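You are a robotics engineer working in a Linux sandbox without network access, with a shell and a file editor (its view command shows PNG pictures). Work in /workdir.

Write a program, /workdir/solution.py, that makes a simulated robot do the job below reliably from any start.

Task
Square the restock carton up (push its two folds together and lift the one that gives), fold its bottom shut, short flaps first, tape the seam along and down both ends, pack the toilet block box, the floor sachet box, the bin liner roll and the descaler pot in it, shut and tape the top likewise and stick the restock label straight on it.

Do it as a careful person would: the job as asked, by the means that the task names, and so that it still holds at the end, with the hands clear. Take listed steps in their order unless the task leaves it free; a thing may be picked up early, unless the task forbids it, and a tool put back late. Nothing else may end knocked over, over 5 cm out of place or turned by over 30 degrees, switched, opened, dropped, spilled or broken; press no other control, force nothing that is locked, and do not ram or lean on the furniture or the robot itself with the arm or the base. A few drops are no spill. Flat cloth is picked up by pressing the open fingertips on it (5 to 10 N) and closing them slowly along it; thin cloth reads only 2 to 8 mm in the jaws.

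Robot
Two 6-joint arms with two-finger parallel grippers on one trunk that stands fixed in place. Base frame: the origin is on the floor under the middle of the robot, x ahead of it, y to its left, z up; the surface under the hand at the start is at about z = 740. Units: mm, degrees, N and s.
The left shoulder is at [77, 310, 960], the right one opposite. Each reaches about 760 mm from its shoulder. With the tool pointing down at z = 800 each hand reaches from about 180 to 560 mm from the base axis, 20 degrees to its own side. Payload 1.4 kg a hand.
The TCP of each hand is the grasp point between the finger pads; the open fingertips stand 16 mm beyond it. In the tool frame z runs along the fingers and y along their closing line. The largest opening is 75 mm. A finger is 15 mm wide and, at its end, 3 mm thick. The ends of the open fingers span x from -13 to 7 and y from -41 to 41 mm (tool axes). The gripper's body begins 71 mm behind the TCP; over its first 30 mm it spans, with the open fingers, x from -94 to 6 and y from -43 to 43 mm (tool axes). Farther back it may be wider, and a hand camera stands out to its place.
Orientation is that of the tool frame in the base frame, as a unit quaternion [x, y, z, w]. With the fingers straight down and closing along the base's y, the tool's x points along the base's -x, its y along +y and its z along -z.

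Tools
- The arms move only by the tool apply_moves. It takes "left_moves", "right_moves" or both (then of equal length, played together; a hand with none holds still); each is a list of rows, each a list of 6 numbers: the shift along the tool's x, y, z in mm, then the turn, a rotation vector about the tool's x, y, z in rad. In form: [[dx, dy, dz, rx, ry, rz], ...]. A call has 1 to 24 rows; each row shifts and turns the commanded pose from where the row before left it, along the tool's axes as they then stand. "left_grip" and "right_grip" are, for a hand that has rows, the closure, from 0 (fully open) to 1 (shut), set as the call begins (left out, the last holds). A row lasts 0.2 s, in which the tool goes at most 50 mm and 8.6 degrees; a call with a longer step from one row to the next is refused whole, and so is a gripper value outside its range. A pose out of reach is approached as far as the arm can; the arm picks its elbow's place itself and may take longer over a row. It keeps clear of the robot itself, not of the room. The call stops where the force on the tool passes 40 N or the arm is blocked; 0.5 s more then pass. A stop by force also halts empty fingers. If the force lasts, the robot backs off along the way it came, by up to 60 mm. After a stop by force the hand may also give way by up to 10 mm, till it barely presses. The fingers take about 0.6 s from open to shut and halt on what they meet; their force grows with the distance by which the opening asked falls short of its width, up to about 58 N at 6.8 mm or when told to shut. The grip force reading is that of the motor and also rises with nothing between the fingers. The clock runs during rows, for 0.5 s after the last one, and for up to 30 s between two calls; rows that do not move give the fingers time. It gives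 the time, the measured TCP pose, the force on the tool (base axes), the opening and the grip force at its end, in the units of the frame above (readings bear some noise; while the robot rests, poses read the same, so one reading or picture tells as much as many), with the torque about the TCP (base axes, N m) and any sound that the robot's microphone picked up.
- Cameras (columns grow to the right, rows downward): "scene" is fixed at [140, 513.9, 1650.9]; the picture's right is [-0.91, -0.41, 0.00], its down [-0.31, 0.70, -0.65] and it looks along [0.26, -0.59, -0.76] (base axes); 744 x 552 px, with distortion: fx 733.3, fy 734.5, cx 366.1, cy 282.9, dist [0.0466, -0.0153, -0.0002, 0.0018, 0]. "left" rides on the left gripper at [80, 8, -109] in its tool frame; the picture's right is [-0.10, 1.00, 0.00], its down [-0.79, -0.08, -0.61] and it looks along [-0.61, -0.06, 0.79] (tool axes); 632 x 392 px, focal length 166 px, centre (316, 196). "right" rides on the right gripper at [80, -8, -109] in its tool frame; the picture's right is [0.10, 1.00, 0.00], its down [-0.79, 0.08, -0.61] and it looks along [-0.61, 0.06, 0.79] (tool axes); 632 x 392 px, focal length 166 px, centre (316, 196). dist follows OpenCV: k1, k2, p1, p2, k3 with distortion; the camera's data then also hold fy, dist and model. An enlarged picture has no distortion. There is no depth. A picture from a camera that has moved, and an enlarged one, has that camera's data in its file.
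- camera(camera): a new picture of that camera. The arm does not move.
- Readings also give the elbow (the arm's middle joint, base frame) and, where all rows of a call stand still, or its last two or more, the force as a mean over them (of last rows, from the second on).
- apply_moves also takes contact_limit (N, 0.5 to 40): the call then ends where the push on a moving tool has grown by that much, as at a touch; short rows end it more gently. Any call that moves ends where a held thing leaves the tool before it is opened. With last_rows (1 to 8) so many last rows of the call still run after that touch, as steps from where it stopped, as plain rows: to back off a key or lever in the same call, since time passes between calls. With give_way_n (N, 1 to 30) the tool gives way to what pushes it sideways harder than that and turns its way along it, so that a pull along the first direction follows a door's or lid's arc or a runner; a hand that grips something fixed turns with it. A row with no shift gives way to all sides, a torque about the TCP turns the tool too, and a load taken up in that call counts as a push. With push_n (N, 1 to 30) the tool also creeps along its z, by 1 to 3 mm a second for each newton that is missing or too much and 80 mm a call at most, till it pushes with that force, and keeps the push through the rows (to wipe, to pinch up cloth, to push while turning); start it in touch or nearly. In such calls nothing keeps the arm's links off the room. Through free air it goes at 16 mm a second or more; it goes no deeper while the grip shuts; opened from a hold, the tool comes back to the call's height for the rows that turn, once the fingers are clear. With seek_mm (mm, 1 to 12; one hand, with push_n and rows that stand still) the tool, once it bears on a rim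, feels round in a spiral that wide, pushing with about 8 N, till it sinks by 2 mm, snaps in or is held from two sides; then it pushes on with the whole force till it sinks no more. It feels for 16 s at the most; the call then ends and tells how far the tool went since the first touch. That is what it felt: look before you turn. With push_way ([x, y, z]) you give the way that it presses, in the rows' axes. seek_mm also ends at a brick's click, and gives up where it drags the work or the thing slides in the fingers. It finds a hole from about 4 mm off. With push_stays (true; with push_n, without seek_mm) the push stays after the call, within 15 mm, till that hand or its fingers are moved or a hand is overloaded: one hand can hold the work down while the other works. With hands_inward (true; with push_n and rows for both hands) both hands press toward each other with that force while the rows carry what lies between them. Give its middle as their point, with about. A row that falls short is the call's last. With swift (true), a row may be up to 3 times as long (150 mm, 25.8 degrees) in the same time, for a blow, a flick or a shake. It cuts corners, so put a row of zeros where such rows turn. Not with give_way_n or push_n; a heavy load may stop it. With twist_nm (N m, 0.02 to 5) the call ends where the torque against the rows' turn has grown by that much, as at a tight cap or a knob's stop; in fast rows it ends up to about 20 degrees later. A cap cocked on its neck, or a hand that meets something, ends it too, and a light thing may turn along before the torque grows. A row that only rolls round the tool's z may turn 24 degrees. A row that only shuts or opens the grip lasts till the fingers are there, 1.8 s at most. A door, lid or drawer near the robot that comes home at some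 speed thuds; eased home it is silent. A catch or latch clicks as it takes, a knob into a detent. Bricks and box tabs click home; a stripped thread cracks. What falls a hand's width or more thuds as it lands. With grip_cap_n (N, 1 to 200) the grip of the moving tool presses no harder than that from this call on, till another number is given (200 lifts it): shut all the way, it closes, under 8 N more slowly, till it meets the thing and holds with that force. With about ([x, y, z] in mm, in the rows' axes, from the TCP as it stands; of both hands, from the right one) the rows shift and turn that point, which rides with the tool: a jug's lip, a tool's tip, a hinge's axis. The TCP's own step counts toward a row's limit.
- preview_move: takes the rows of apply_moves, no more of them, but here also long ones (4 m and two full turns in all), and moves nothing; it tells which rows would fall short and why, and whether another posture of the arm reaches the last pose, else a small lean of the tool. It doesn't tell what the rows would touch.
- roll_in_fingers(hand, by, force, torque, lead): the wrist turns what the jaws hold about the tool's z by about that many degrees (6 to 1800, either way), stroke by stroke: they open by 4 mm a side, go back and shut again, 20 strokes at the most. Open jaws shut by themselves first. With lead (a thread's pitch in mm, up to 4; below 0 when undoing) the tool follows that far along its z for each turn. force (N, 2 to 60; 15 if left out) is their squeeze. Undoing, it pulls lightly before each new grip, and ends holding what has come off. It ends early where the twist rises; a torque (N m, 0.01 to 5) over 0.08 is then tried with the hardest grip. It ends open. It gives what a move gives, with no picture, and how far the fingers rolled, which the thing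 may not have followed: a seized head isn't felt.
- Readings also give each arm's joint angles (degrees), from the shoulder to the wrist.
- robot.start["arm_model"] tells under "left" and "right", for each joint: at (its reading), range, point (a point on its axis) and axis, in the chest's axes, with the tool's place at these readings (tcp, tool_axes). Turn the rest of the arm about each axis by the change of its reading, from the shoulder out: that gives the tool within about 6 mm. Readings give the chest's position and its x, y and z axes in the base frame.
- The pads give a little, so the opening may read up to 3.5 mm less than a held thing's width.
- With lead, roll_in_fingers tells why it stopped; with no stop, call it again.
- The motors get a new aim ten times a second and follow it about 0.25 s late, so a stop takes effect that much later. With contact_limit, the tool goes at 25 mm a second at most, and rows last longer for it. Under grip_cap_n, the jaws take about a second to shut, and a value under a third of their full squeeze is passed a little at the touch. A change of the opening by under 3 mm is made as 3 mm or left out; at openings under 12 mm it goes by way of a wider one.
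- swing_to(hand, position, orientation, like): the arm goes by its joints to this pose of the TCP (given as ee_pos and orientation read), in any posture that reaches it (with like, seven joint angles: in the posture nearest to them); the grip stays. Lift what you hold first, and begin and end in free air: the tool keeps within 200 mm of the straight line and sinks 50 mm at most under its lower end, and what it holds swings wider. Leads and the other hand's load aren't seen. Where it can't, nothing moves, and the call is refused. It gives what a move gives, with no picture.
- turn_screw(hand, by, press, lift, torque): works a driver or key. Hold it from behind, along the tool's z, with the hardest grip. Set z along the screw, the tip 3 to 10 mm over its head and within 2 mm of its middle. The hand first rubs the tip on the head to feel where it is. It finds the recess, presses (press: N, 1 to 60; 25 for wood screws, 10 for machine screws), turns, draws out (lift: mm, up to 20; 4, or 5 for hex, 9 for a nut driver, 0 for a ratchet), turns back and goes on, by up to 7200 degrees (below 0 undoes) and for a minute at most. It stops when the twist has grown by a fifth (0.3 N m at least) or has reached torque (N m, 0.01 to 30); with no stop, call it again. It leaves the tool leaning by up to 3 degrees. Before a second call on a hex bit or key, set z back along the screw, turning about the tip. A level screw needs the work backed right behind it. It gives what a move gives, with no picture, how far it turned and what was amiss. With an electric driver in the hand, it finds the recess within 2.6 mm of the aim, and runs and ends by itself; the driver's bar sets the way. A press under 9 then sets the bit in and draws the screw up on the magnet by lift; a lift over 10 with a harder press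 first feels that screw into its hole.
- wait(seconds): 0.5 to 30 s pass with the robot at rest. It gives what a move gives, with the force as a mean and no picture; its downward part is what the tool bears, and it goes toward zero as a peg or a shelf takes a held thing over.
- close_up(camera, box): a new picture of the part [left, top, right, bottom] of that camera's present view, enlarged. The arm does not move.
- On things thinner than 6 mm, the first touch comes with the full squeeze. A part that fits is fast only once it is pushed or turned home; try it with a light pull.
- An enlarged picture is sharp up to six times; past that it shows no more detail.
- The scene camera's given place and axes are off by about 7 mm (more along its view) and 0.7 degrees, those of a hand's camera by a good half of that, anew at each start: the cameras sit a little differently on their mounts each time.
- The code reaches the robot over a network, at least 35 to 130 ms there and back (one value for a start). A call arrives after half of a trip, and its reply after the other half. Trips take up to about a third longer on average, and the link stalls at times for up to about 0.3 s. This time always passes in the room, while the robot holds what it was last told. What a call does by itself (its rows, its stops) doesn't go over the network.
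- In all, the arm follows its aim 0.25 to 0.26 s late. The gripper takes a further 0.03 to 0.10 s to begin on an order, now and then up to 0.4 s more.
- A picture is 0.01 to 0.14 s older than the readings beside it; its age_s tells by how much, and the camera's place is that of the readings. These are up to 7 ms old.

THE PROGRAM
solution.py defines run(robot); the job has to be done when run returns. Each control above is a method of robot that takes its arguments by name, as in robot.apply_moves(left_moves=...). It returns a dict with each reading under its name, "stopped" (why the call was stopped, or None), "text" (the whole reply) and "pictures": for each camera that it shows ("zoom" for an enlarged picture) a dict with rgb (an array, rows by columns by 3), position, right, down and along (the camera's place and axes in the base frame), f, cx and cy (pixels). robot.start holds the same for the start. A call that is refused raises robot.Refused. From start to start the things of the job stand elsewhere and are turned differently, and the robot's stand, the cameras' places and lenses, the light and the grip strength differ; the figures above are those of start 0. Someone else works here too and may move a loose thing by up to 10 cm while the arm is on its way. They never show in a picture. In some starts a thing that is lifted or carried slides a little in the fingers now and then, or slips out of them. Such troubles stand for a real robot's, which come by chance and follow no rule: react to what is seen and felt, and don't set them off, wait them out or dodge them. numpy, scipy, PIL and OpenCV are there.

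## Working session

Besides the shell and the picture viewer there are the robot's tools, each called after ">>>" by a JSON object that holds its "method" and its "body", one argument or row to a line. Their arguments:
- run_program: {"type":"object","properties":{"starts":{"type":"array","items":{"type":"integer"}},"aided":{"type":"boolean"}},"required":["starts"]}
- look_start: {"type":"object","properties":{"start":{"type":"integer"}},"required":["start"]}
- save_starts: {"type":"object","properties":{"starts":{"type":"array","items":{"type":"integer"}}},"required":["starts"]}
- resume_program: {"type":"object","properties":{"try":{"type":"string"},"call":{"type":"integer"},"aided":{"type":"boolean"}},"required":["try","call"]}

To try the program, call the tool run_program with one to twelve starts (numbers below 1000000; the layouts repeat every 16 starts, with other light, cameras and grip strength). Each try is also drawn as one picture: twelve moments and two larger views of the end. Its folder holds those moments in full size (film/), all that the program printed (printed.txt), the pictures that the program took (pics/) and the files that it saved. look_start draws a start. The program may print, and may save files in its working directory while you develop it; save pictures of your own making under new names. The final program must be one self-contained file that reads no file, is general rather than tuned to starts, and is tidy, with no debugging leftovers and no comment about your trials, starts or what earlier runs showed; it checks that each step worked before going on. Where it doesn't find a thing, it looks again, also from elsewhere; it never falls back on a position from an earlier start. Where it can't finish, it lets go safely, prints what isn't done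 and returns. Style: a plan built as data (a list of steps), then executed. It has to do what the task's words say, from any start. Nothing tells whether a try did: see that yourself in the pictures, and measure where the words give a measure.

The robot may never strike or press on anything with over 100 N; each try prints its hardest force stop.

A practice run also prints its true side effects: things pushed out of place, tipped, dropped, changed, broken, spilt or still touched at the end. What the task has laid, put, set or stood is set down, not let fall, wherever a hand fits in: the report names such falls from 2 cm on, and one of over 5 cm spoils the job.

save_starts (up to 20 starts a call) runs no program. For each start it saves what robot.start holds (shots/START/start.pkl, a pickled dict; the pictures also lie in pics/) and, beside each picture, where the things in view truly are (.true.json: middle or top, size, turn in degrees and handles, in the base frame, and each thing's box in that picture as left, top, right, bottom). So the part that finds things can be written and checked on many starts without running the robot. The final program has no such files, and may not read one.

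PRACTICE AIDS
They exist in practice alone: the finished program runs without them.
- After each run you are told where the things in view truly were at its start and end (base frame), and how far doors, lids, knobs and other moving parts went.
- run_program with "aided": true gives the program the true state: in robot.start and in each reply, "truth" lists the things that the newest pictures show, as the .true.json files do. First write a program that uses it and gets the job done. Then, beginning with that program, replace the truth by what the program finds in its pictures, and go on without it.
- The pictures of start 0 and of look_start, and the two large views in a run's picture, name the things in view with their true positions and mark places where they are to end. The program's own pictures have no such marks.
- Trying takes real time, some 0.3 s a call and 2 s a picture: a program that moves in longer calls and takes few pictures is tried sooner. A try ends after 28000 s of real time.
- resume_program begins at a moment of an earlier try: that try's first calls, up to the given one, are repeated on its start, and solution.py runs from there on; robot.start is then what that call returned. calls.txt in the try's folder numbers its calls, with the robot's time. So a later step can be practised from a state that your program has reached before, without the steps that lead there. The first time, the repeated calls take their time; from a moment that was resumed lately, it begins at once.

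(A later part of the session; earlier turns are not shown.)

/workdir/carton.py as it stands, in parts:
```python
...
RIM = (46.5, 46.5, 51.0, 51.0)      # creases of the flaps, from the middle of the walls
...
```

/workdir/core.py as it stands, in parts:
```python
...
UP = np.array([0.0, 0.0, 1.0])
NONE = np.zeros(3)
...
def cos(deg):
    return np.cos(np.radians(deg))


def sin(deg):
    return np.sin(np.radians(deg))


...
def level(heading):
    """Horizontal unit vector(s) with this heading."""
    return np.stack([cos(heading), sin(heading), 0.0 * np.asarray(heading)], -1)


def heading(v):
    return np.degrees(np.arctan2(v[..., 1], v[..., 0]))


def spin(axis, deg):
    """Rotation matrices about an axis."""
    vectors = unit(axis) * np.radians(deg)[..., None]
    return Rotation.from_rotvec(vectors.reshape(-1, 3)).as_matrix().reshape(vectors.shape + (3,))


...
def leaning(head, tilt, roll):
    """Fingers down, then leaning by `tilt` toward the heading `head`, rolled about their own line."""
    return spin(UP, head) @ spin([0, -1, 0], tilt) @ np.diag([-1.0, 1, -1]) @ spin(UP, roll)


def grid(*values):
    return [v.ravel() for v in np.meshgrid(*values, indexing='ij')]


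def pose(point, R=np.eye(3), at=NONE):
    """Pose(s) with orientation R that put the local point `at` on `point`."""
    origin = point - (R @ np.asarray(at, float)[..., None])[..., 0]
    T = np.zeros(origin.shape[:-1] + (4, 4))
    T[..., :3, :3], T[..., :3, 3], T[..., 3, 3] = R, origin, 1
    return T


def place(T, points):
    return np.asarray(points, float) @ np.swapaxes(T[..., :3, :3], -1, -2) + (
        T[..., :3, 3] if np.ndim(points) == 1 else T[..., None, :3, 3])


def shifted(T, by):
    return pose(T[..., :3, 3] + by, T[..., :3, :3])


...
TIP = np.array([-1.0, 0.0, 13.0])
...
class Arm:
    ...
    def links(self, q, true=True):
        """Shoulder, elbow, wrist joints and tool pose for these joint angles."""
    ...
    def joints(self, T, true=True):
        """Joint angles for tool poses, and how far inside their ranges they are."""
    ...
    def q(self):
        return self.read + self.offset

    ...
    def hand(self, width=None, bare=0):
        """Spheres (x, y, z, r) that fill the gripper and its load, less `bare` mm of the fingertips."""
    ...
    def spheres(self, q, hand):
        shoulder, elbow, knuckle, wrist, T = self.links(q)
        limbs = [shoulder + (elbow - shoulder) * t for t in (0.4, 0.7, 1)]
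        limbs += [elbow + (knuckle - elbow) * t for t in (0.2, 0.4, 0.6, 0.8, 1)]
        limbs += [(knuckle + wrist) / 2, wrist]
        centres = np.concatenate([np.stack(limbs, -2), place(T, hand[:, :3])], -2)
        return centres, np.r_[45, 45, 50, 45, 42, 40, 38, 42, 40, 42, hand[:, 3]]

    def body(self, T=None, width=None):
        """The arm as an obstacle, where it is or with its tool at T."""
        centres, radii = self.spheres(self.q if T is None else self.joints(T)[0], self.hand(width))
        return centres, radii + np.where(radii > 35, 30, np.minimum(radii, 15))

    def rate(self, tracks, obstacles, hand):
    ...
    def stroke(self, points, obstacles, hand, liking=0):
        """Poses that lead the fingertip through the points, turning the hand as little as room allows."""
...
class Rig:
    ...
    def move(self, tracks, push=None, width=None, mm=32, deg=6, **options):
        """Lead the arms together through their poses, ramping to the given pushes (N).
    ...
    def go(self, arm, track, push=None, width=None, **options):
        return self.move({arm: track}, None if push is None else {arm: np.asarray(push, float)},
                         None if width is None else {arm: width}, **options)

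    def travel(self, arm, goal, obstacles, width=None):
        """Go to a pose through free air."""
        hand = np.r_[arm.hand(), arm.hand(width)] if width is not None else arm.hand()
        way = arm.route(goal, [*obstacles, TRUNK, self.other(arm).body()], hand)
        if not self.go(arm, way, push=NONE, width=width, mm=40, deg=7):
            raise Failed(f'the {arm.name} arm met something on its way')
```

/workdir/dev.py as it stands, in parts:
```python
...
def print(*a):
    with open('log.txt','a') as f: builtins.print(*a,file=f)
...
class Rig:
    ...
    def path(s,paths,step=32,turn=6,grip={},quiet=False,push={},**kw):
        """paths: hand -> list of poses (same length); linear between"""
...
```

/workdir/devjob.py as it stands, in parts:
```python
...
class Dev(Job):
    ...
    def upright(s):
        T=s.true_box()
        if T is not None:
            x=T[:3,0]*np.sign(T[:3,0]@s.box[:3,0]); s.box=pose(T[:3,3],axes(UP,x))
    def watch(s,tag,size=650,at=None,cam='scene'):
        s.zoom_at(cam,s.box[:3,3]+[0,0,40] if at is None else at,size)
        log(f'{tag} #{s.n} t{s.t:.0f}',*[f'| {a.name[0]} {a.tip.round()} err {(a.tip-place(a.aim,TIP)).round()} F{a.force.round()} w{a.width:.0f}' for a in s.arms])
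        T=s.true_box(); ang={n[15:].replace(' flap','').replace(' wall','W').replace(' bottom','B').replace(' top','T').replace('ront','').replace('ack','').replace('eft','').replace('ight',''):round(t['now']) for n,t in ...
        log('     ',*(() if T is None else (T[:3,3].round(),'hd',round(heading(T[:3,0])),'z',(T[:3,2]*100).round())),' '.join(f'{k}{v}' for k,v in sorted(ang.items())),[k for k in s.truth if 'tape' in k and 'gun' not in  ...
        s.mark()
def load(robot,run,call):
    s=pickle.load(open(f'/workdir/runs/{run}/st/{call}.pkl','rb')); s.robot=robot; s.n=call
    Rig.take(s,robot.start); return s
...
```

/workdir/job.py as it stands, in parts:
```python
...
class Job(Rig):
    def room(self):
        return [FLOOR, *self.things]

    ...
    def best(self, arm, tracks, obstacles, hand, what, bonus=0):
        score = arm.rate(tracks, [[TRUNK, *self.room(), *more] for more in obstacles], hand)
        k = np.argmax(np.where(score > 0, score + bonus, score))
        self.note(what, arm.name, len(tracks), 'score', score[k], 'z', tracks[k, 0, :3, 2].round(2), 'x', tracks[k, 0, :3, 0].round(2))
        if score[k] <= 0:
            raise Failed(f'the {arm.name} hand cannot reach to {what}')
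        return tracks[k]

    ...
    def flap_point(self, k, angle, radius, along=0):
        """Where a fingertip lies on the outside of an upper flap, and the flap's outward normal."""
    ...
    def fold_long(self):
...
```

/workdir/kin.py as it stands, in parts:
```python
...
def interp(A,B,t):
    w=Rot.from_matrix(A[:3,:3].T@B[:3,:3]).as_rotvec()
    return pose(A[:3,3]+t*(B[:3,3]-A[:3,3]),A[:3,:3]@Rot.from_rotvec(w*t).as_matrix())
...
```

```bash
cd /workdir; cat carton.py job.py devjob.py solution.py
```

```text
from core import *
# ---------------------------------------------------------------- the carton
LONG, WIDE, FLAP, BOARD = 240.0, 170.0, 85.0, 4.0
RIM = (46.5, 46.5, 51.0, 51.0)      # creases of the flaps, from the middle of the walls


def carton(T, upper=(0, 0, 0, 0), lower=(0, 0, 0, 0)):
    """The squared carton as blocks. T lies in its middle, x along the seam, z toward the `upper` flaps,
    whose angles (0 straight, 90 shut) are given in the order +x, -x, +y, -y."""
    blocks = []
    for k, out in enumerate(level(np.array([0, 180, 90, -90]))):
        middle, length = (out * LONG / 2, WIDE) if k < 2 else (out * WIDE / 2, LONG)
        blocks.append(block(T @ pose(middle, axes(UP, out)), (BOARD, length + BOARD, 2 * RIM[k])))
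        for way, angle in ((UP, upper[k]), (-UP, lower[k])):
            along = cos(angle) * way - sin(angle) * out
            frame = pose(middle + way * RIM[k], axes(along, cos(angle) * out + sin(angle) * way))
            blocks.append(block(T @ frame, (BOARD, length - 6, FLAP), UP * FLAP / 2))
    return blocks
FLOOR = block(pose([500, 0, TABLE - 500]), (3000, 3000, 1000))
def easel(x,y=-270,yaw=0):
    return block(pose([x,y,TABLE],spin(UP,yaw)@spin([0,1,0],25)),(100,430,300),[50,0,150])
from carton import *



class Job(Rig):
    def room(self):
        return [FLOOR, *self.things]

    def shape(self, T=None, upper=None):
        return carton(self.box if T is None else T, self.upper if upper is None else upper, self.lower)

    def best(self, arm, tracks, obstacles, hand, what, bonus=0):
        score = arm.rate(tracks, [[TRUNK, *self.room(), *more] for more in obstacles], hand)
        k = np.argmax(np.where(score > 0, score + bonus, score))
        self.note(what, arm.name, len(tracks), 'score', score[k], 'z', tracks[k, 0, :3, 2].round(2), 'x', tracks[k, 0, :3, 0].round(2))
        if score[k] <= 0:
            raise Failed(f'the {arm.name} hand cannot reach to {what}')
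        return tracks[k]

    def stroke(self, arm, points, obstacles, hand, what, liking=0):
        track, score = arm.stroke(points, [[TRUNK, *self.room(), *more] for more in obstacles], hand, liking)
        self.note(what, arm.name, 'score', score, *[f'{n} {track[k, :3, i].round(2)}' for k in (0, -1) for n, i in (('z', 2), ('x', 0))])
        if score <= 0:
            raise Failed(f'the {arm.name} hand cannot reach to {what}')
        return track

    def turn_over(self, goal, height, upper, lower):
        """Clamp the carton between the hands by its end walls, give it a quarter turn and set it down."""
        left, right, start = self.left, self.right, self.box
        seam = start[:3, 0]
        swing = wrap(goal[2] - heading(seam))
        part = np.r_[0, 0, np.linspace(0, 1, 7), 1]
        lift = max(start[2, 3], height) + 40
        heights = np.r_[start[2, 3], start[2, 3] + 20, np.full(7, lift), height]
        spots = start[:2, 3] + part[:, None] * (goal[:2] - start[:2, 3])
        turns = spin(UP, swing * part) @ spin(seam, 90 * part)
        boxes = pose(np.c_[spots, heights], turns @ start[:3, :3])
        shapes = [self.shape(T) for T in boxes]
        inward = -boxes[:, :3, 0]
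        twist, first, last = grid(np.arange(0, 360, 15), np.arange(-40, 51, 10), np.arange(-40, 51, 10))
        across = (turns @ (spin(seam, twist) @ UP)[:, None, :, None])[..., 0]
        lean = (first[:, None] + (last - first)[:, None] * part)[..., None]
        R = axes(cos(lean) * inward - sin(lean) * across, across)
        drive = self.best(left, pose(place(boxes, [LONG / 2 + 5, 0, 0]), R, TIP), shapes, left.hand(75, 30), 'turn the carton')
        pivot = self.best(right, pose(place(boxes, [-LONG / 2 - 5, 0, 0]), STANCES[:, None], TIP), shapes,
                          right.hand(0, 30), 'turn the carton', STANCES[:, :, 2] @ seam)
        self.travel(left, shifted(drive[0], 25 * seam), self.room() + shapes[0], 75)
        self.travel(right, shifted(pivot[0], -25 * seam), self.room() + shapes[0], 0)
        self.move({left: drive[0], right: pivot[0]}, mm=8)
        self.move({left: drive[0], right: pivot[0]}, {left: -7 * seam, right: 7 * seam})
        self.watch('clamped')
        end = -inward[-1]
        self.move({left: drive[1:-1], right: pivot[1:-1]}, {left: -7 * end, right: 7 * end}, mm=15, deg=4)
        self.watch('turned')
        self.move({left: shifted(drive[-1], -2 * UP), right: shifted(pivot[-1], -2 * UP)}, mm=10)
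        self.move({left: left.aim, right: right.aim}, {left: NONE, right: NONE})
        self.move({left: shifted(left.aim, 30 * end), right: shifted(right.aim, -30 * end)}, mm=10)
        self.box = boxes[-1]
        self.watch('set down')

    def stand_up(self, goal, height):
        """Tip the carton, which lies open toward the robot, upright by its upper long flap."""
        arm, start = self.right, self.box
        edge = np.array([0, WIDE / 2 + 2, TABLE - height])
        here, there = pose(place(start, edge), start[:3, :3]), pose([*goal[:2], height], spin(UP, goal[2]))
        there = pose(place(there, edge), there[:3, :3] @ spin([1, 0, 0], -90))
        tip = 45
        angles = np.r_[0, 0, 15, 30, tip, tip, tip, tip, 60, 70, 80, 90]
        pivots = np.array([here] * 5 + [shifted(here, 22 * UP), shifted(there, 22 * UP)] + [there] * 5)
        boxes = pivots @ pose(NONE, spin([1, 0, 0], angles), edge)
        skew, flip = grid(np.arange(-45, 46, 15), [1, -1])
        loose = spin([-1, 0, 0], angles - angles.clip(tip, 70))
        jaws = loose @ (spin([0, 1, 0], skew) @ axes(-UP, flip[:, None] * [1, 0, 0]))[:, None]
        tracks = boxes @ pose([0, -WIDE / 2, RIM[3] + 62], jaws)
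        tracks[:, 0] = tracks[:, 0] @ pose(-50 * UP)
        shapes = [carton(T, lower=self.lower) for T in boxes]
        track = self.best(arm, tracks, [s[:-2] for s in shapes], arm.hand(50), 'stand the carton up', -np.abs(skew) / 200)
        self.travel(arm, track[0], self.room() + self.shape(), 60)
        self.go(arm, track[1], mm=12)
        self.go(arm, track[2:5], mm=10)
        self.watch('tipped')
        self.go(arm, arm.aim, width=0)
        self.watch('pinched')
        self.go(arm, track[5:8], mm=15, deg=4)
        self.watch('carried')
        self.go(arm, track[8:10], mm=10, deg=3)
        self.go(arm, arm.aim, width=50)
        self.watch('loose')
        self.go(arm, [*track[10:], shifted(track[-1], 50 * UP)], mm=10)
        self.box = boxes[-1]
        self.watch('free')

    def flap_point(self, k, angle, radius, along=0):
        """Where a fingertip lies on the outside of an upper flap, and the flap's outward normal."""
        out = level([0, 180, 90, -90][k])
        angle, radius = np.asarray(angle)[..., None], np.asarray(radius)[..., None]
        crease = out * (LONG, WIDE)[k // 2] / 2 + UP * RIM[k] + [along, 0, 0]
        normal = cos(angle) * out + sin(angle) * UP
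        point = crease + radius * (cos(angle) * UP - sin(angle) * out) + 5 * normal
        return place(self.box, point), normal @ self.box[:3, :3].T

    def fold_short(self, most):
        angles = np.r_[-15, np.linspace(0, most, 10)]
        radii = np.interp(angles, [0, 90], [70, 64])
        shapes = [self.shape(upper=(max(a, 0) + 10, max(a, 0) + 10, *self.upper[2:])) for a in angles]
        tracks, pushes = {}, {}
        for k, arm in enumerate(self.arms):
            beyond = block(self.box, (1000, 2000, 2000), [-arm.side * 480, 0, 0])
            points, normals = self.flap_point(k, angles, radii)
            tracks[arm] = self.stroke(arm, points, [[beyond, *s] for s in shapes], arm.hand(0, 30), 'fold a short flap')
            pushes[arm] = -normals * np.interp(angles, [0, 15, 60, 100], [0, 3.5, 7, 5])[:, None]
        for arm in self.arms:
            self.travel(arm, tracks[arm][0], self.room() + self.shape(), 0)
        self.move({arm: track[1:] for arm, track in tracks.items()}, {arm: f[1:] for arm, f in pushes.items()}, mm=8)
        self.watch('short in')
        self.move({arm: shifted(arm.aim, 75 * UP + 10 * arm.side * self.box[:3, 0]) for arm in self.arms}, {arm: NONE for arm in self.arms}, mm=15)
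        self.upper = (68, 68, 0, 0)
        self.watch('free')

    def fold_long(self):
        left, right, box = self.left, self.right, self.box
        seam = heading(box[:3, 0])
        head, = grid(np.arange(-20, 21, 10))
        bar = pose(place(box, [56, -22, RIM[0] - 6]), leaning(seam + head, 40, 180), TIP)
        shape = self.shape(upper=(110, 110, 0, 0))
        bar = self.best(right, shifted(bar[:, None], np.outer([55, 0], UP)), [shape] * 2, right.hand(0, 20), 'hold the short flaps', -np.abs(head) / 20)
        angles = np.r_[-12, np.linspace(0, 90, 7)]
        radii = np.interp(angles, [0, 90], [70, 60])
        force = np.interp(angles, [0, 15, 90], [0, 3, 9])[:, None]
        points, normals = self.flap_point(2, angles, radii, 50)
        head, tilt, roll = grid(np.arange(-180, -119, 10), np.arange(25, 61, 5), [0, 180])
        shapes = [self.shape(upper=(90, 90, max(a, 0) + 8, 0)) + [right.body(bar[1], 0)] * int(a <= 45) for a in angles]
        near = self.best(left, pose(points, leaning(seam + head, tilt, roll)[:, None], TIP), shapes, left.hand(0, 20), 'fold a long flap')
        self.travel(left, near[0], self.room() + self.shape(), 0)
        self.travel(right, bar[0], self.room() + self.shape(), 0)
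        self.watch('ready')
        self.go(right, bar[1], push=-7 * UP, mm=8)
        self.watch('bar')
        self.go(left, near[1:5], push=-(normals * force)[1:5], mm=8)
        self.watch('45')
        self.go(right, shifted(bar[1] @ pose(-40 * UP), 60 * UP), push=NONE, mm=12)
        self.watch('out')
        self.go(left, near[5:], push=-(normals * force)[5:], mm=8)
        self.watch('near shut')
        points, normals = self.flap_point(3, angles, radii, -35)
        shapes = [self.shape(upper=(90, 90, 90, max(a, 0) + 8)) + [left.body(left.aim, 0)] for a in angles]
        far = self.stroke(right, points, shapes, right.hand(0, 20), 'fold a long flap')
        self.travel(right, far[0], self.room() + self.shape(upper=(90, 90, 90, 0)), 0)
        self.go(right, far[1:], push=-(normals * force)[1:] * 0.7, mm=8)
        self.watch('far shut')
import sys,pickle,builtins,traceback,os
from job import *
np.set_printoptions(precision=1,suppress=True,linewidth=200)
def log(*a):
    with open('log.txt','a') as f: builtins.print(*[round(float(v),2) if isinstance(v,(float,np.floating)) else v for v in a],file=f)
OFF0={'left':np.array([-.65,.2,.6,1.85,-2.05,-4.75]),'right':np.array([.1,.05,-.45,-4.85,.35,-1.6])}
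BASE0={'left':np.array([10.3,-1,3.2]),'right':np.array([-20.5,1.9,1.])}
PIV={'left top':(120,0,46.5),'right top':(-120,0,46.5),'back top':(0,85,51),'front top':(0,-85,51),'left bottom':(120,0,-46.5),'right bottom':(-120,0,-46.5),'back bottom':(0,85,-51),'front bottom':(0,-85,-51)}
def kabsch(A,B):
    A,B=np.array(A,float),np.array(B,float); R=Rotation.align_vectors(B-B.mean(0),A-A.mean(0))[0].as_matrix(); return pose(B.mean(0),R,A.mean(0))
class Dev(Job):
    n=0; t=0; truth={}; last=None
    def __getstate__(s): return {k:v for k,v in s.__dict__.items() if k not in('robot','last')}
    def note(s,*a): log('  ',*a)
    def take(s,r):
        super().take(r); s.last=r; s.t=r.get('time_s',s.t)
        if r.get('pictures'): s.truth={}
        s.truth={**s.truth,**{t['name']:t for t in r.get('truth',[])}}
        if hasattr(s,'started'): s.n+=1
        extra=[l for l in r.get('text','').split('\n') if l and not l.startswith(('time_s','chest','left_','right_','left joints','right joints','stops so far','Camera','camera','The picture','zoom'))]
        if extra and not r.get('pictures'): log('  >>',s.n,s.t,str(extra)[:300])
        return r
    def mark(s,tag=''):
        os.makedirs('st',exist_ok=True); pickle.dump(s,open(f'st/{s.n}.pkl','wb'))
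        if tag: log('== mark',s.n,tag)
    def zoom_at(s,c,X,size):
        from vis import proj
        if c=='scene': p=s.scene; Wd,Hd=744,552
        else:
            a=getattr(s,c); k=a.side; T=a.now; R=T[:3,:3]; Wd,Hd=632,392
            p=dict(position=T[:3,3]+R@[80,8*k,-109],right=R@[-.098*k,.995,0],down=R@[-.79,-.078*k,-.608],along=R@[-.605,-.06*k,.794],f=166,cx=316,cy=196)
        u,v=proj(p,np.array(X,float)); z=(np.array(X)-p['position'])@p['along']
        if not np.isfinite(u): u,v,z=316,196,1
        w=min(p['f']*size/z,Wd); hh=w*Hd/Wd
        u=np.clip(u,w/2,Wd-w/2); v=np.clip(v,hh/2,Hd-hh/2)
        return s.take(s.robot.close_up(camera=c,box=[int(b) for b in (u-w/2,v-hh/2,u+w/2,v+hh/2)]))
    def true_box(s):
        A,B=[],[]
        for k,p in PIV.items():
            t=s.truth.get(f'restock carton {k} flap')
            if t: A.append(p); B.append(t['pivot'])
        return kabsch(A,B) if len(A)>=3 else None
    def upright(s):
        T=s.true_box()
        if T is not None:
            x=T[:3,0]*np.sign(T[:3,0]@s.box[:3,0]); s.box=pose(T[:3,3],axes(UP,x))
    def watch(s,tag,size=650,at=None,cam='scene'):
        s.zoom_at(cam,s.box[:3,3]+[0,0,40] if at is None else at,size)
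        log(f'{tag} #{s.n} t{s.t:.0f}',*[f'| {a.name[0]} {a.tip.round()} err {(a.tip-place(a.aim,TIP)).round()} F{a.force.round()} w{a.width:.0f}' for a in s.arms])
        T=s.true_box(); ang={n[15:].replace(' flap','').replace(' wall','W').replace(' bottom','B').replace(' top','T').replace('ront','').replace('ack','').replace('eft','').replace('ight',''):round(t['now']) for n,t in s.truth.items() if n.startswith('restock carton') and 'now' in t}
        log('     ',*(() if T is None else (T[:3,3].round(),'hd',round(heading(T[:3,0])),'z',(T[:3,2]*100).round())),' '.join(f'{k}{v}' for k,v in sorted(ang.items())),[k for k in s.truth if 'tape' in k and 'gun' not in k] or '')
        s.mark()
def load(robot,run,call):
    s=pickle.load(open(f'/workdir/runs/{run}/st/{call}.pkl','rb')); s.robot=robot; s.n=call
    Rig.take(s,robot.start); return s
def fresh(robot):
    s=Dev(robot); s.started=True
    for a in s.arms: a.offset,a.base=OFF0[a.name],BASE0[a.name]; s.rest(a)
    s.scene={k:np.array(v) if isinstance(v,list) else v for k,v in robot.start['pictures']['scene'].items() if k!='rgb'}
    return s
def guard(f):
    def run(robot):
        try: f(robot)
        except Exception: log(traceback.format_exc()[-900:])
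    return run
import sys; sys.path.insert(0,'/workdir')
from devjob import *
@guard
def run(robot):
    j=load(robot,'029_start0',97); j.upright(); j.upper=(65,79,0,0)
    j.travel(j.right,pose([380,-380,1020],leaning(40,30,0),TIP),j.room()+j.shape())
    j.fold_long()
```

View /workdir/start0/pics/000_scene.png

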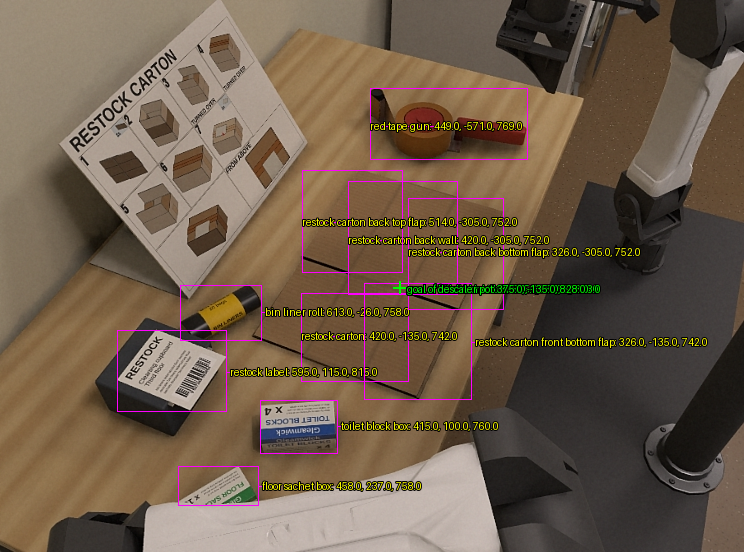

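```bash
cd /workdir; cat runs/032_start0/log.txt | tail -30; ls runs/032_start0 runs/032_start0/pics | head -40; cat geo.py | head -60; cat ov.py; cat last.sh; cat dry.py; ls shots/0 shots/0/pics; cat shots/0/pics/*scene*.true.json | head -c 6000
```

```text
   hold the short flaps right 5 score 0.39 z [-0.1  0.6 -0.8] x [-0.1  0.8  0.6]
   fold a long flap left 112 score 1.1 z [ 0.7 -0.4 -0.6] x [-0.5  0.3 -0.8]
ready #102 t178 | l [ 309. -110.  994.] err [-1. -0. -0.] F[ 1. -1.  0.] w0 | r [431. -85. 972.] err [-2. -2.  0.] F[-2. -1. -0.] w0
      [ 420. -142.  876.] hd 99 z [   0.    0. -100.] bB-1 bT2 bW92 fB-1 lB65 lT0 lW88 rB79 rW88 
  >> 103 180.2 ['the right forearm leant on something, up to 8 N']
bar #104 t180 | l [ 309. -110.  994.] err [-1. -0. -0.] F[1. 0. 1.] w0 | r [442. -86. 919.] err [10. -3.  2.] F[-0. -0.  8.] w0
      [ 427. -141.  876.] hd 100 z [   0.    0. -100.] bB0 bT6 bW92 fB-1 lB98 lT0 lW88 rB99 rW88 
  >> 105 183.0 ['the right forearm leant on something, up to 8 N']
45 #106 t183 | l [363. -86. 950.] err [ -7.  13. -27.] F[-4. -1.  3.] w0 | r [448. -86. 916.] err [15. -3. -1.] F[2. 1. 6.] w0
      [ 450. -128.  877.] hd 90 z [  -1.    0. -100.] bB3 bT7 bW90 fB3 lB100 lT0 lW90 rB106 rW90 
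  >> 107 185.4 ['the right forearm leant on something, up to 5 N']
out #108 t185 | l [372. -82. 952.] err [  2.  18. -25.] F[-1.  0.  2.] w0 | r [ 439. -110.  999.] err [ 2. -2. -8.] F[ 4.  1. -0.] w0
      [ 458. -123.  876.] hd 84 z [  -1.    1. -100.] bB1 bW92 fB2 fT0 lB66 lT0 lW88 rB79 rW88 
near shut #110 t188 | l [362. -62. 870.] err [-25.  35. -63.] F[-3.  2.  2.] w0 | r [ 439. -110. 1000.] err [ 2. -2. -8.] F[-1.  1. -2.] w0
      [ 468. -123.  876.] hd 81 z [  -1.    1. -100.] bB1 bW92 fB2 fT0 lB65 lT0 lW88 rB79 rW88 
   fold a long flap right score 0.21 z [ 0.2  0.3 -0.9] x [ 0.5 -0.9 -0.2] z [ 0.1  0.6 -0.8] x [ 0.3 -0.8 -0.5]
far shut #114 t201 | l [361. -62. 868.] err [-26.  35. -64.] F[-0.  1.  1.] w0 | r [ 439. -179.  916.] err [-12.  -6. -16.] F[7. 0. 3.] w0
      [ 469. -123.  876.] hd 81 z [  -0.    0. -100.] bB1 bW92 fB2 fT0 lB65 lW88 rB104 rT0 rW88 
runs/032_start0:
calls.txt
film
film.png
log.txt
pics
printed.txt
solution.py
st

runs/032_start0/pics:
131_zoom.json
131_zoom.png
137_zoom.json
137_zoom.png
139_zoom.json
139_zoom.png
141_zoom.json
141_zoom.png
144_zoom.json
144_zoom.png
146_zoom.json
146_zoom.png
151_zoom.json
151_zoom.png
import numpy as np
from kin import *
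def arm(h,q):
    s=SIDE[h]; q=np.radians(q); psi=-s*q[...,0]; o=np.zeros_like(psi)
    u=np.stack([np.cos(psi),np.sin(psi),o],-1); v=np.stack([-np.sin(psi),np.cos(psi),o],-1)
    d=lambda a:np.sin(a)[...,None]*u+np.cos(a)[...,None]*UP
    S=np.array([60,300.*s,960])+20*u; E=S+L1*d(q[...,1]); P=E+L2*d(q[...,1]+q[...,2]-np.radians(A2))
    ph=q[...,1:4].sum(-1); m,n=d(ph),d(ph-np.pi/2); W=P+L3*m
    de=s*(q[...,4:5]-np.pi/2); z=m*np.cos(de)+v*np.sin(de); e=-s*q[...,5:6]
    x=-n*np.cos(e)-np.cross(z,n)*np.sin(e)
    T=np.zeros(q.shape[:-1]+(4,4)); T[...,:3,:3]=np.stack([x,np.cross(z,x),z],-1); T[...,:3,3]=W+L4*z+OX*x; T[...,3,3]=1
    return S,E,P,W,T
FING=[(-4,12,3),(2,12,3),(-14,0,4),(2,0,4),(-23,-10,5),(2,-10,5),(-31,-20,6.5),(-14,-20,6.5),(1,-20,6.5),(-42,-30,8.5),(0,-30,8.5),(-54,-40,11),(-28,-40,11),(-1,-40,11),(-80,-60,16),(-44,-60,16),(-6,-60,16)]
def hand(h,w,skip=0):
    """spheres (x,y,z,r) of the gripper in the tool frame; skip: leave out this many mm of the fingertips"""
    o=[(x,s*min(w/2+r*(.5 if z>5 else .9),50),z,r) for x,z,r in FING for s in (1,-1) if z<=15-skip]
    o+=[(x,y,-82,22) for x in (-76,-44,-12) for y in (-22,22)]+[(-44,0,-112,31),(-44,0,-140,31)]
    o+=[(x,8*SIDE[h],-127,9) for x in (10,35,58)]+[(87,8*SIDE[h],-123,21)]
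    return np.array(o,float)
def spheres(h,q,tool):
    S,E,P,W,T=arm(h,q)
    c=[S+(E-S)*t for t in (.35,.7,1)]+[E+(P-E)*t for t in (.2,.4,.6,.8,1)]+[W]
    c=np.concatenate([np.stack(c,-2),np.einsum('...ij,kj->...ki',T[...,:3,:3],tool[:,:3])+T[...,None,:3,3]],-2)
    return c,np.r_[45,45,50,45,42,40,38,42,42,tool[:,3]]
def box(name,c,size,R=np.eye(3)): return (name,np.array(c,float),np.array(R,float),np.array(size,float)/2)
def clear(c,r,boxes=(),balls=None,each=False):
    """smallest gap between spheres (…,M,3) and boxes / other spheres"""
    c=c.astype(np.float32); out=[]
    for n,o,R,hs in boxes:
        d=np.abs((c-o.astype(np.float32))@R.astype(np.float32))-hs.astype(np.float32)
        m=np.maximum(d,0)
        out.append((np.sqrt((m*m).sum(-1))+np.minimum(d.max(-1),0)-r).min(-1))
    if balls is not None:
        b,rb=balls; b=b.astype(np.float32)
        d2=(c*c).sum(-1)[...,None]-2*c@b.T+(b*b).sum(-1)
        out.append(((np.sqrt(np.maximum(d2,0))-rb).min(-1)-r).min(-1))
    return np.array(out) if each else np.min(out,0)
GUN=np.array([(0,0,c,12) for c in (-17,0,17)]+[(-12,22,c,7) for c in (-20,20)]+[(a,b,c,14) for a,b in ((-25,8),(-50,14)) for c in (-15,15)]
   +[(-105+25*np.cos(t),59+25*np.sin(t),0,33) for t in np.radians(np.arange(0,360,60))]+[(a,33.5,0,18) for a in (-175,-200,-225,-255,-280)],float)
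def carton(T,th=90,bot=(0,0,0,0),top=(0,0,0,0)):
    """plates; frame: origin centre, x along the long walls, y across, z from bottom to top; flaps order +x,-x,+y,-y"""
    out=[]; a=np.array([120.,0,0]); b=85*np.array([np.cos(np.radians(th)),np.sin(np.radians(th)),0])
    for k,(mid,along) in enumerate(((a,b),(-a,b),(b,a),(-b,a))):
        e=unit(along); n=np.cross(e,UP); n=n*np.sign(n@mid); L=2*np.linalg.norm(along); mid=mid+2*n
        out.append((f'wall{k}',mid,np.column_stack([e,n,UP]),(L+6,4,101 if k>1 else 93)))
        for nm,s,ang in (('bot',-1,bot[k]),('top',1,top[k])):
            if ang is None: continue
            c,sn=np.cos(np.radians(ang)),np.sin(np.radians(ang)); d=s*c*UP-sn*n
            out.append((f'{nm}{k}',mid+s*UP*(51 if k>1 else 46.5)+42.5*d,np.column_stack([e,np.cross(d,e),d]),(L-6,4,85)))
    return [box(n,T[:3,:3]@c+T[:3,3],s,T[:3,:3]@R) for n,c,R,s in out]
def poses(p,R,off=(0,0,0)):
    R=np.asarray(R); p=np.asarray(p,float)-R@np.asarray(off,float)
    T=np.zeros(p.shape[:-1]+(4,4)); T[...,:3,:3]=R; T[...,:3,3]=p; T[...,3,3]=1; return T
TIP=np.array([-1,0,15.])
def orients(step=15,tmax=105):
    out=[]
    for t in range(0,tmax+1,step):
        n=max(1,int(round(360/step*np.sin(np.radians(t)))))
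        for hd in np.arange(n)*360/n:
            out+=[down(hd,t,r+hd) for r in range(0,360,step)]
import sys,glob
from devjob import *
from vis import *
def over(run,n,pic,sc=1):
    j=pickle.load(open(f'runs/{run}/st/{n}.pkl','rb')); p=loadpic(f'runs/{run}/pics/{pic}_zoom.png'); im=p['rgb'].copy()
    im=(255*(im/255.)**.6).astype(np.uint8)
    for a in j.arms:
        c,r=a.spheres(a.q,a.hand()); uv=proj(p,c); z=(c-p['position'])@p['along']
        for u,rr,zz in zip(uv,r,z):
            if np.isfinite(u[0]) and rr>12: cv2.circle(im,(int(u[0]),int(u[1])),int(p['f']*rr/zz),(0,255,0),1)
    return im
if __name__=='__main__':
    mont([over(*a.split(':')) for a in sys.argv[1:]],2,'v/a.png')
#!/bin/bash
# show log of the newest run and montage its zooms
d=$(ls -d /workdir/runs/* | tail -1); echo $d; cat $d/log.txt 2>/dev/null | cut -c1-${W:-260}; tail -5 $d/printed.txt
cd /workdir; python3 - "$d" "$@" <<'P'
import sys,glob
from vis import *
fs=sorted(glob.glob(sys.argv[1]+'/pics/*zoom.png'))
a=sys.argv[2:]
cols=int(a[0]) if a else 4; sc=float(a[1]) if len(a)>1 else .6
if len(a)>2: fs=fs[-int(a[2]):]
if fs:
    ims=[]
    for f in fs:
        i=np.array(Image.open(f).convert('RGB')); cv2.putText(i,f.split('/')[-1][:3],(5,30),0,1,(0,255,255),2); ims.append(i)
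    mont(ims,cols,'v/a.png',sc)
P
"""kinematic dry run of a resumed solution.py: no physics, prints planner notes"""
import sys,os,numpy as np
sys.path.insert(0,'/workdir')
import devjob,core,builtins
devjob.log=lambda *a: builtins.print(*[round(float(v),2) if isinstance(v,(float,np.floating)) else v for v in a])
def move(s,tracks,push=None,width=None,**k):
    for a,t in tracks.items():
        t=np.reshape(t,(-1,4,4)); q,room=a.joints(t)
        if room.min()<0: print('   LOW ROOM',a.name,room.min().round(1),q[room.argmin()])
        a.aim=t[-1]; a.read=q[-1]-a.offset
        if width and a in width: a.width=width[a]
    return True
core.Rig.move=move
devjob.Dev.watch=lambda s,*a,**k: print(a[0])
devjob.Dev.mark=lambda s,*a,**k: None
devjob.Dev.true_box=lambda s: None
devjob.Dev.zoom_at=lambda s,*a,**k: None
class R:
    start={}
    class Refused(Exception): pass
    def __getattr__(s,n): return lambda **k:{'stopped':None,'text':''}
import solution
solution.log=devjob.log
solution.run(R())
shots/0:
pics
start.pkl

shots/0/pics:
000_left.json
000_left.png
000_left.true.json
000_right.json
000_right.png
000_right.true.json
000_scene.json
000_scene.png
000_scene.true.json
{"time_s": 0.0, "things": [{"name": "restock carton", "centre": [420.0, -135.0, 742.0], "size": [240.0, 101.0, 4.0], "yaw": -90.0, "tilt": 0, "foot_top_z": [740.0, 743.0], "box": [301, 293, 408, 381]}, {"name": "toilet block box", "centre": [415.0, 100.0, 760.0], "size": [100.0, 52.0, 40.0], "yaw": 28.0, "tilt": 0, "foot_top_z": [740.0, 780.0], "box": [260, 400, 337, 453]}, {"name": "restock carton inside", "top": [375.0, -135.0, 828.0], "size": [228.0, 158.0], "yaw": -90.0}, {"name": "floor sachet box", "centre": [458.0, 237.0, 758.0], "size": [85.0, 48.0, 36.0], "yaw": 58.0, "tilt": 0, "foot_top_z": [740.0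, 776.0], "box": [178, 466, 258, 505]}, {"name": "bin liner roll", "centre": [613.0, -26.0, 758.0], "size": [120.0, 44.0, 36.0], "yaw": -118.0, "tilt": 0, "foot_top_z": [740.0, 776.0], "box": [180, 285, 261, 340]}, {"name": "descaler pot", "centre": [323.0, 236.0, 760.0], "size": [52.0, 52.0, 41.0], "yaw": -176.0, "tilt": 0, "foot_top_z": [740.0, 781.0]}, {"name": "restock label", "centre": [595.0, 115.0, 815.0], "size": [91.0, 114.0, 0.0], "yaw": -90.0, "tilt": 0, "foot_top_z": [814.0, 816.0], "box": [117, 330, 226, 411]}, {"name": "restock carton back bottom flap", "centre": [326.0, -305.0, 752.0], "handles": [[291.0, -344.0, 752.0]], "moves": "turns", "axis": [0.0, -1.0, 0.0], "pivot": [369.0, -305.0, 752.0], "now": 0.0, "shut_open": [90.0, 0.0], "box": [408, 198, 503, 309]}, {"name": "red tape gun", "centre": [449.0, -571.0, 769.0], "size": [307.0, 125.0, 58.0], "yaw": 10.0, "tilt": 0, "foot_top_z": [740.0, 798.0], "handles": [[360.0, -604.0, 769.0]], "box": [370, 88, 527, 159]}, {"name": "restock carton back wall", "centre": [420.0, -305.0, 752.0], "moves": "turns", "axis": [-1.0, 0.0, 0.0], "pivot": [420.0, -425.0, 750.0], "now": 178.0, "shut_open": [90.0, 0.0], "box": [348, 181, 457, 294]}, {"name": "restock carton back top flap", "centre": [514.0, -305.0, 752.0], "handles": [[548.0, -305.0, 752.0]], "moves": "turns", "axis": [0.0, 1.0, 0.0], "pivot": [471.0, -305.0, 752.0], "now": 0.0, "shut_open": [90.0, 0.0], "box": [302, 170, 402, 272]}, {"name": "restock carton front bottom flap", "centre": [326.0, -135.0, 742.0], "handles": [[291.0, -96.0, 742.0]], "moves": "turns", "axis": [0.0, 1.0, 0.0], "pivot": [369.0, -135.0, 742.0], "now": 0.0, "shut_open": [90.0, 0.0], "box": [364, 283, 471, 399]}]}
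```

```bash
cd /workdir; python3 - <<'E'
s=open('core.py').read()
old=s[s.index("        shoulder, elbow, knuckle, wrist, T = self.links(q)"):s.index("    def body(self")]
new='''        shoulder, elbow, knuckle, wrist, T = self.links(q)
        out = level(-self.side * q[..., 0])
        over_elbow, over_wrist = (sin(pitch) * UP - cos(pitch) * out
                                  for pitch in (q[..., 1:3].sum(-1)[..., None], q[..., 1:4].sum(-1)[..., None]))
        bend, motor = elbow + 60 * over_elbow, wrist + 62 * over_wrist
        limbs = [shoulder + (elbow - shoulder) * t for t in (0.4, 0.7, 1)]
        limbs += [bend + (knuckle - bend) * t for t in (0.1, 0.3, 0.5, 0.75, 1)]
        limbs += [(knuckle + motor) / 2, motor, wrist]
        centres = np.concatenate([np.stack(limbs, -2), place(T, hand[:, :3])], -2)
        return centres, np.r_[45, 45, 50, 48, 42, 40, 38, 42, 40, 38, 38, hand[:, 3]]

'''
s=s.replace(old,new); open('core.py','w').write(s)
E
ls runs/032_start0/st; python3 ov.py 032_start0:102:137 032_start0:104:139 032_start0:106:141 032_start0:114:151
```

```text
102.pkl
104.pkl
106.pkl
108.pkl
110.pkl
114.pkl
```

View /workdir/v/a.png

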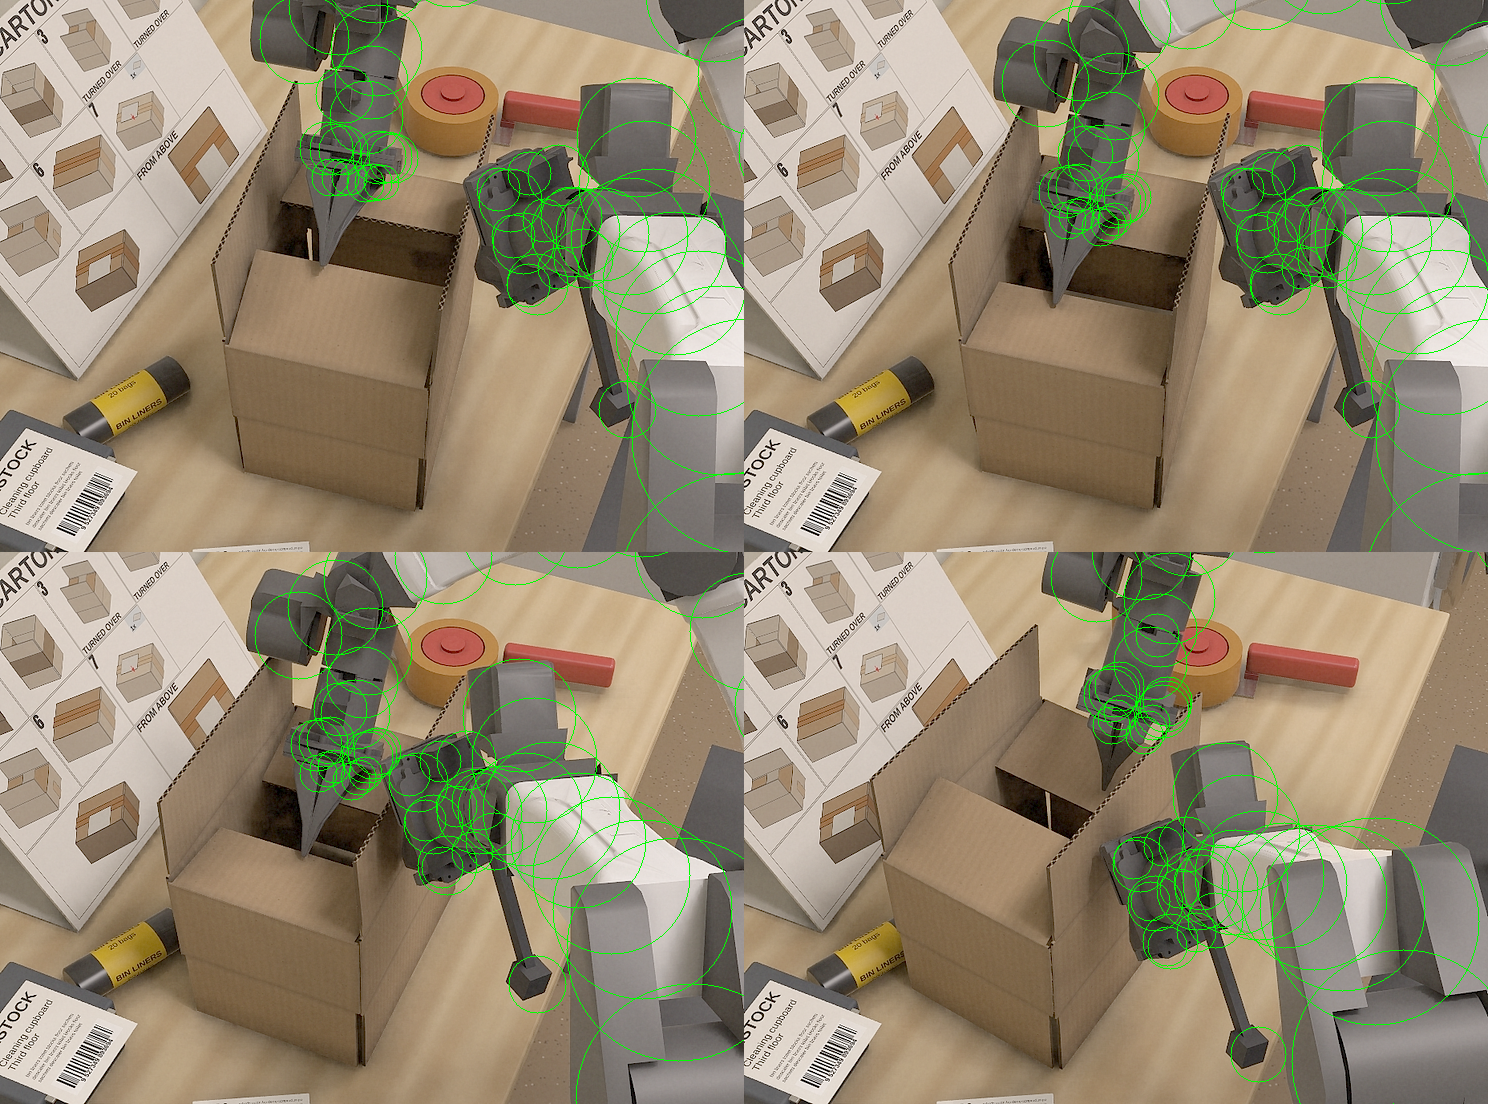

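```bash
cd /workdir; sed -i 's/wrist + 62 \* over_wrist/wrist + 70 * over_wrist/; s/38, 42, 40, 38, 38, hand/38, 42, 40, 40, 38, hand/' core.py
python3 - <<'E'
s=open('job.py').read()
s=s[:s.index("    def fold_long(self):")]+'''    def fold_long(self):
        left, right, box = self.left, self.right, self.box
        seam, inward = heading(box[:3, 0]), -box[:3, 1]
        head, = grid(np.arange(-20, 21, 5))
        bar = pose(place(box, [-56, -15, RIM[0] - 4]), leaning(seam + 180 + head, 39, 180), TIP)
        shape = self.shape(upper=(115, 115, 0, 0))
        bar = self.best(left, shifted(bar[:, None], np.outer([55, 0], UP)), [shape] * 2, left.hand(0, 20), 'hold the short flaps', -np.abs(head) / 20)
        angles = np.r_[-12, 0, 10, 20, 30, 40, 55, 70, 80, 90]
        radii = np.interp(angles, [0, 90], [72, 60])
        points, normals = self.flap_point(2, angles, radii, -20)
        forces = -normals * np.interp(angles, [-12, 0, 10, 40, 90], [0, 0.5, 4, 6, 10])[:, None] - np.interp(angles, [0, 10, 40, 70], [0, 2, 2, 0])[:, None] * UP
        shapes = [self.shape(upper=(90, 90, max(a, 0) + 8, 0)) + [left.body(bar[1], 0)] * int(a <= 40) for a in angles]
        near = self.stroke(right, points, shapes, right.hand(0, 20), 'fold a long flap')
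        self.travel(right, near[0], self.room() + self.shape(), 0)
        self.travel(left, bar[0], self.room() + self.shape(), 0)
        self.watch('ready')
        self.go(left, bar[1], push=-7 * UP, mm=8)
        self.watch('bar')
        for k in range(1, 6):
            self.move({left: bar[1], right: near[k]}, {left: -7 * UP - 0.6 * inward * (forces[k] @ inward), right: forces[k]}, mm=6)
            self.watch(f'{angles[k]}')
        self.go(left, shifted(bar[1] @ pose(-20 * UP), 80 * UP), push=NONE, mm=12)
        self.watch('out')
        self.go(right, near[6:], push=forces[6:], mm=8)
        self.watch('near shut')
'''
open('job.py','w').write(s)
E
cat > solution.py <<'E'
import sys; sys.path.insert(0,'/workdir')
from devjob import *
@guard
def run(robot):
    j=load(robot,'029_start0',97); j.upright(); j.upper=(65,79,0,0)
    j.fold_long()
E
python3 dry.py
```

```text
   hold the short flaps left 9 score -1.0 z [-0.1 -0.6 -0.8] x [-0.2 -0.8  0.6]
Traceback (most recent call last):
  File "/workdir/devjob.py", line 63, in run
    try: f(robot)
         ~^^^^^^^
  File "/workdir/solution.py", line 6, in run
    j.fold_long()
    ~~~~~~~~~~~^^
  File "/workdir/job.py", line 126, in fold_long
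    bar = self.best(left, shifted(bar[:, None], np.outer([55, 0], UP)), [shape] * 2, left.hand(0, 20), 'hold the short flaps', -np.abs(head) / 20)
  File "/workdir/job.py", line 17, in best
    raise Failed(f'the {arm.name} hand cannot reach to {what}')
core.Failed: the left hand cannot reach to hold the short flaps
```

```bash
cd /workdir; cat > d3.py <<'E'
from devjob import *
j=pickle.load(open('runs/029_start0/st/97.pkl','rb'))
for cx,cy,hd in ((420,-142,99),(380,-142,99),(380,-80,99),(420,-142,120),(380,-142,120),(350,-100,100),(420,-200,100),(420,-142,80)):
  for z in (876,793):
    box=pose([cx,cy,z],spin(UP,hd))
    out=[]
    for arm,sg in ((j.left,-1),(j.right,1)):
        for dz in (0,40):
            bar=pose(place(box,[56*sg,-15,RIM[0]-4+dz]),leaning(hd+90-90*sg,39,180),TIP)
            q,room=arm.joints(bar); out.append((q.round(),round(room)))
    print(cx,cy,hd,z,out[0],out[1][1],out[2],out[3][1])
E
python3 d3.py
```

```text
420 -142 99 876 (array([ 45.,  45.,  71.,  30.,  68., 150.]), -37) -37 (array([10., 35., 85., 59., 51., 91.]), 24) 16
420 -142 99 793 (array([ 45.,  53.,  78.,  16.,  68., 150.]), -37) -37 (array([10., 43., 92., 44., 51., 91.]), 26) 26
380 -142 99 876 (array([ 48.,  39.,  83.,  24.,  70., 154.]), -40) -40 (array([11., 27., 98., 54., 51., 92.]), 24) 21
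380 -142 99 793 (array([ 48.,  47.,  89.,  10.,  70., 154.]), -40) -40 (array([ 11.,  36., 106.,  37.,  51.,  92.]), 24) 24
380 -80 99 876 (array([ 43.,  30.,  97.,  21.,  67., 149.]), -35) -35 (array([ 20.,  28.,  96.,  47.,  52., 103.]), 13) 13
380 -80 99 793 (array([ 43.,  39., 103.,   5.,  67., 149.]), -35) -35 (array([ 20.,  37., 103.,  31.,  52., 103.]), 13) 13
420 -142 120 876 (array([ 48.,  40.,  81.,  20.,  83., 171.]), -58) -58 (array([11., 48., 64., 83., 53., 66.]), 0) -8
420 -142 120 793 (array([ 48.,  48.,  88.,   6.,  83., 171.]), -58) -58 (array([11., 54., 73., 68., 53., 66.]), 15) 8
380 -142 120 876 (array([ 52.,  35.,  91.,  16.,  85., 174.]), -61) -61 (array([12., 38., 81., 75., 53., 67.]), 8) 0
380 -142 120 793 (array([ 52.,  43.,  97.,   1.,  85., 174.]), -61) -61 (array([12., 45., 89., 60., 53., 67.]), 23) 16
350 -100 100 876 (array([ 48.,  28., 100.,  17.,  70., 154.]), -41) -41 (array([ 18.,  22., 105.,  46.,  51., 100.]), 16) 16
350 -100 100 793 (array([ 48.,  38., 107.,   1.,  70., 154.]), -41) -41 (array([ 18.,  32., 113.,  29.,  51., 100.]), 16) 16
420 -200 100 876 (array([ 49.,  57.,  50.,  38.,  71., 155.]), -42) -42 (array([ 2., 37., 83., 67., 51., 79.]), 16) 8
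420 -200 100 793 (array([ 49.,  62.,  59.,  23.,  71., 155.]), -42) -42 (array([ 2., 44., 91., 52., 51., 79.]), 31) 24
420 -142 80 876 (array([ 43.,  56.,  51.,  49.,  58., 130.]), -17) -17 (array([ 10.,  25., 101.,  38.,  54., 115.]), 2) 2
420 -142 80 793 (array([ 43.,  61.,  61.,  35.,  58., 130.]), -17) -17 (array([ 10.,  35., 108.,  22.,  54., 115.]), 2) 2
```

```bash
cd /workdir; python3 - <<'E'
s=open('job.py').read()
s=s[:s.index("    def fold_long(self):")]+'''    def fold_long(self):
        left, right, box = self.left, self.right, self.box
        seam, inward = heading(box[:3, 0]), -box[:3, 1]
        head, = grid(np.arange(-20, 21, 5))
        bar = pose(place(box, [56, -12, RIM[0] + 2]), leaning(seam + head, 39, 180), TIP)
        shape = self.shape(upper=(115, 115, 0, 60))
        bar = self.best(right, shifted(bar[:, None], np.outer([50, 0], UP)), [self.shape(upper=(115, 115, 0, -60))] * 2, right.hand(0, 20), 'hold the short flaps', -np.abs(head) / 20)
        angles = np.r_[-12, 0, 10, 20, 30, 40, 55, 70, 80, 90]
        radii = np.interp(angles, [0, 90], [70, 60])
        points, normals = self.flap_point(2, angles, radii, 25)
        forces = -normals * np.interp(angles, [-12, 0, 10, 40, 90], [0, 0.5, 4, 6, 10])[:, None] - np.interp(angles, [0, 10, 40, 70], [0, 1.5, 1.5, 0])[:, None] * UP
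        shapes = [self.shape(upper=(90, 90, max(a, 0) + 8, 0)) + [right.body(bar[1], 0)] * int(a <= 30) for a in angles]
        near = self.stroke(left, points, shapes, left.hand(0, 20), 'fold a long flap')
        self.travel(left, near[0], self.room() + self.shape(), 0)
        self.travel(right, bar[0], self.room() + self.shape(), 0)
        self.watch('ready')
        self.go(right, bar[1], push=-6 * UP, mm=8)
        self.watch('bar')
        for k in range(1, 6):
            self.move({right: bar[1], left: near[k]}, {right: -6 * UP - 0.7 * inward * (forces[k] @ inward), left: forces[k]}, mm=6)
            self.watch(f'{angles[k]}')
        self.go(right, shifted(bar[1] @ pose(-20 * UP), 80 * UP), push=NONE, mm=12)
        self.watch('out')
        self.go(left, near[6:], push=forces[6:], mm=8)
        self.watch('near shut')
'''
open('job.py','w').write(s)
E
python3 dry.py
```

```text
   hold the short flaps right 9 score 0.98 z [-0.1  0.6 -0.8] x [-0.1  0.8  0.6]
   fold a long flap left score 1.21 z [ 0.5 -0.5 -0.7] x [-0.1  0.7 -0.7] z [ 0.5 -0.5 -0.7] x [-0.1  0.7 -0.7]
ready
bar
0
10
20
30
40
out
near shut
```

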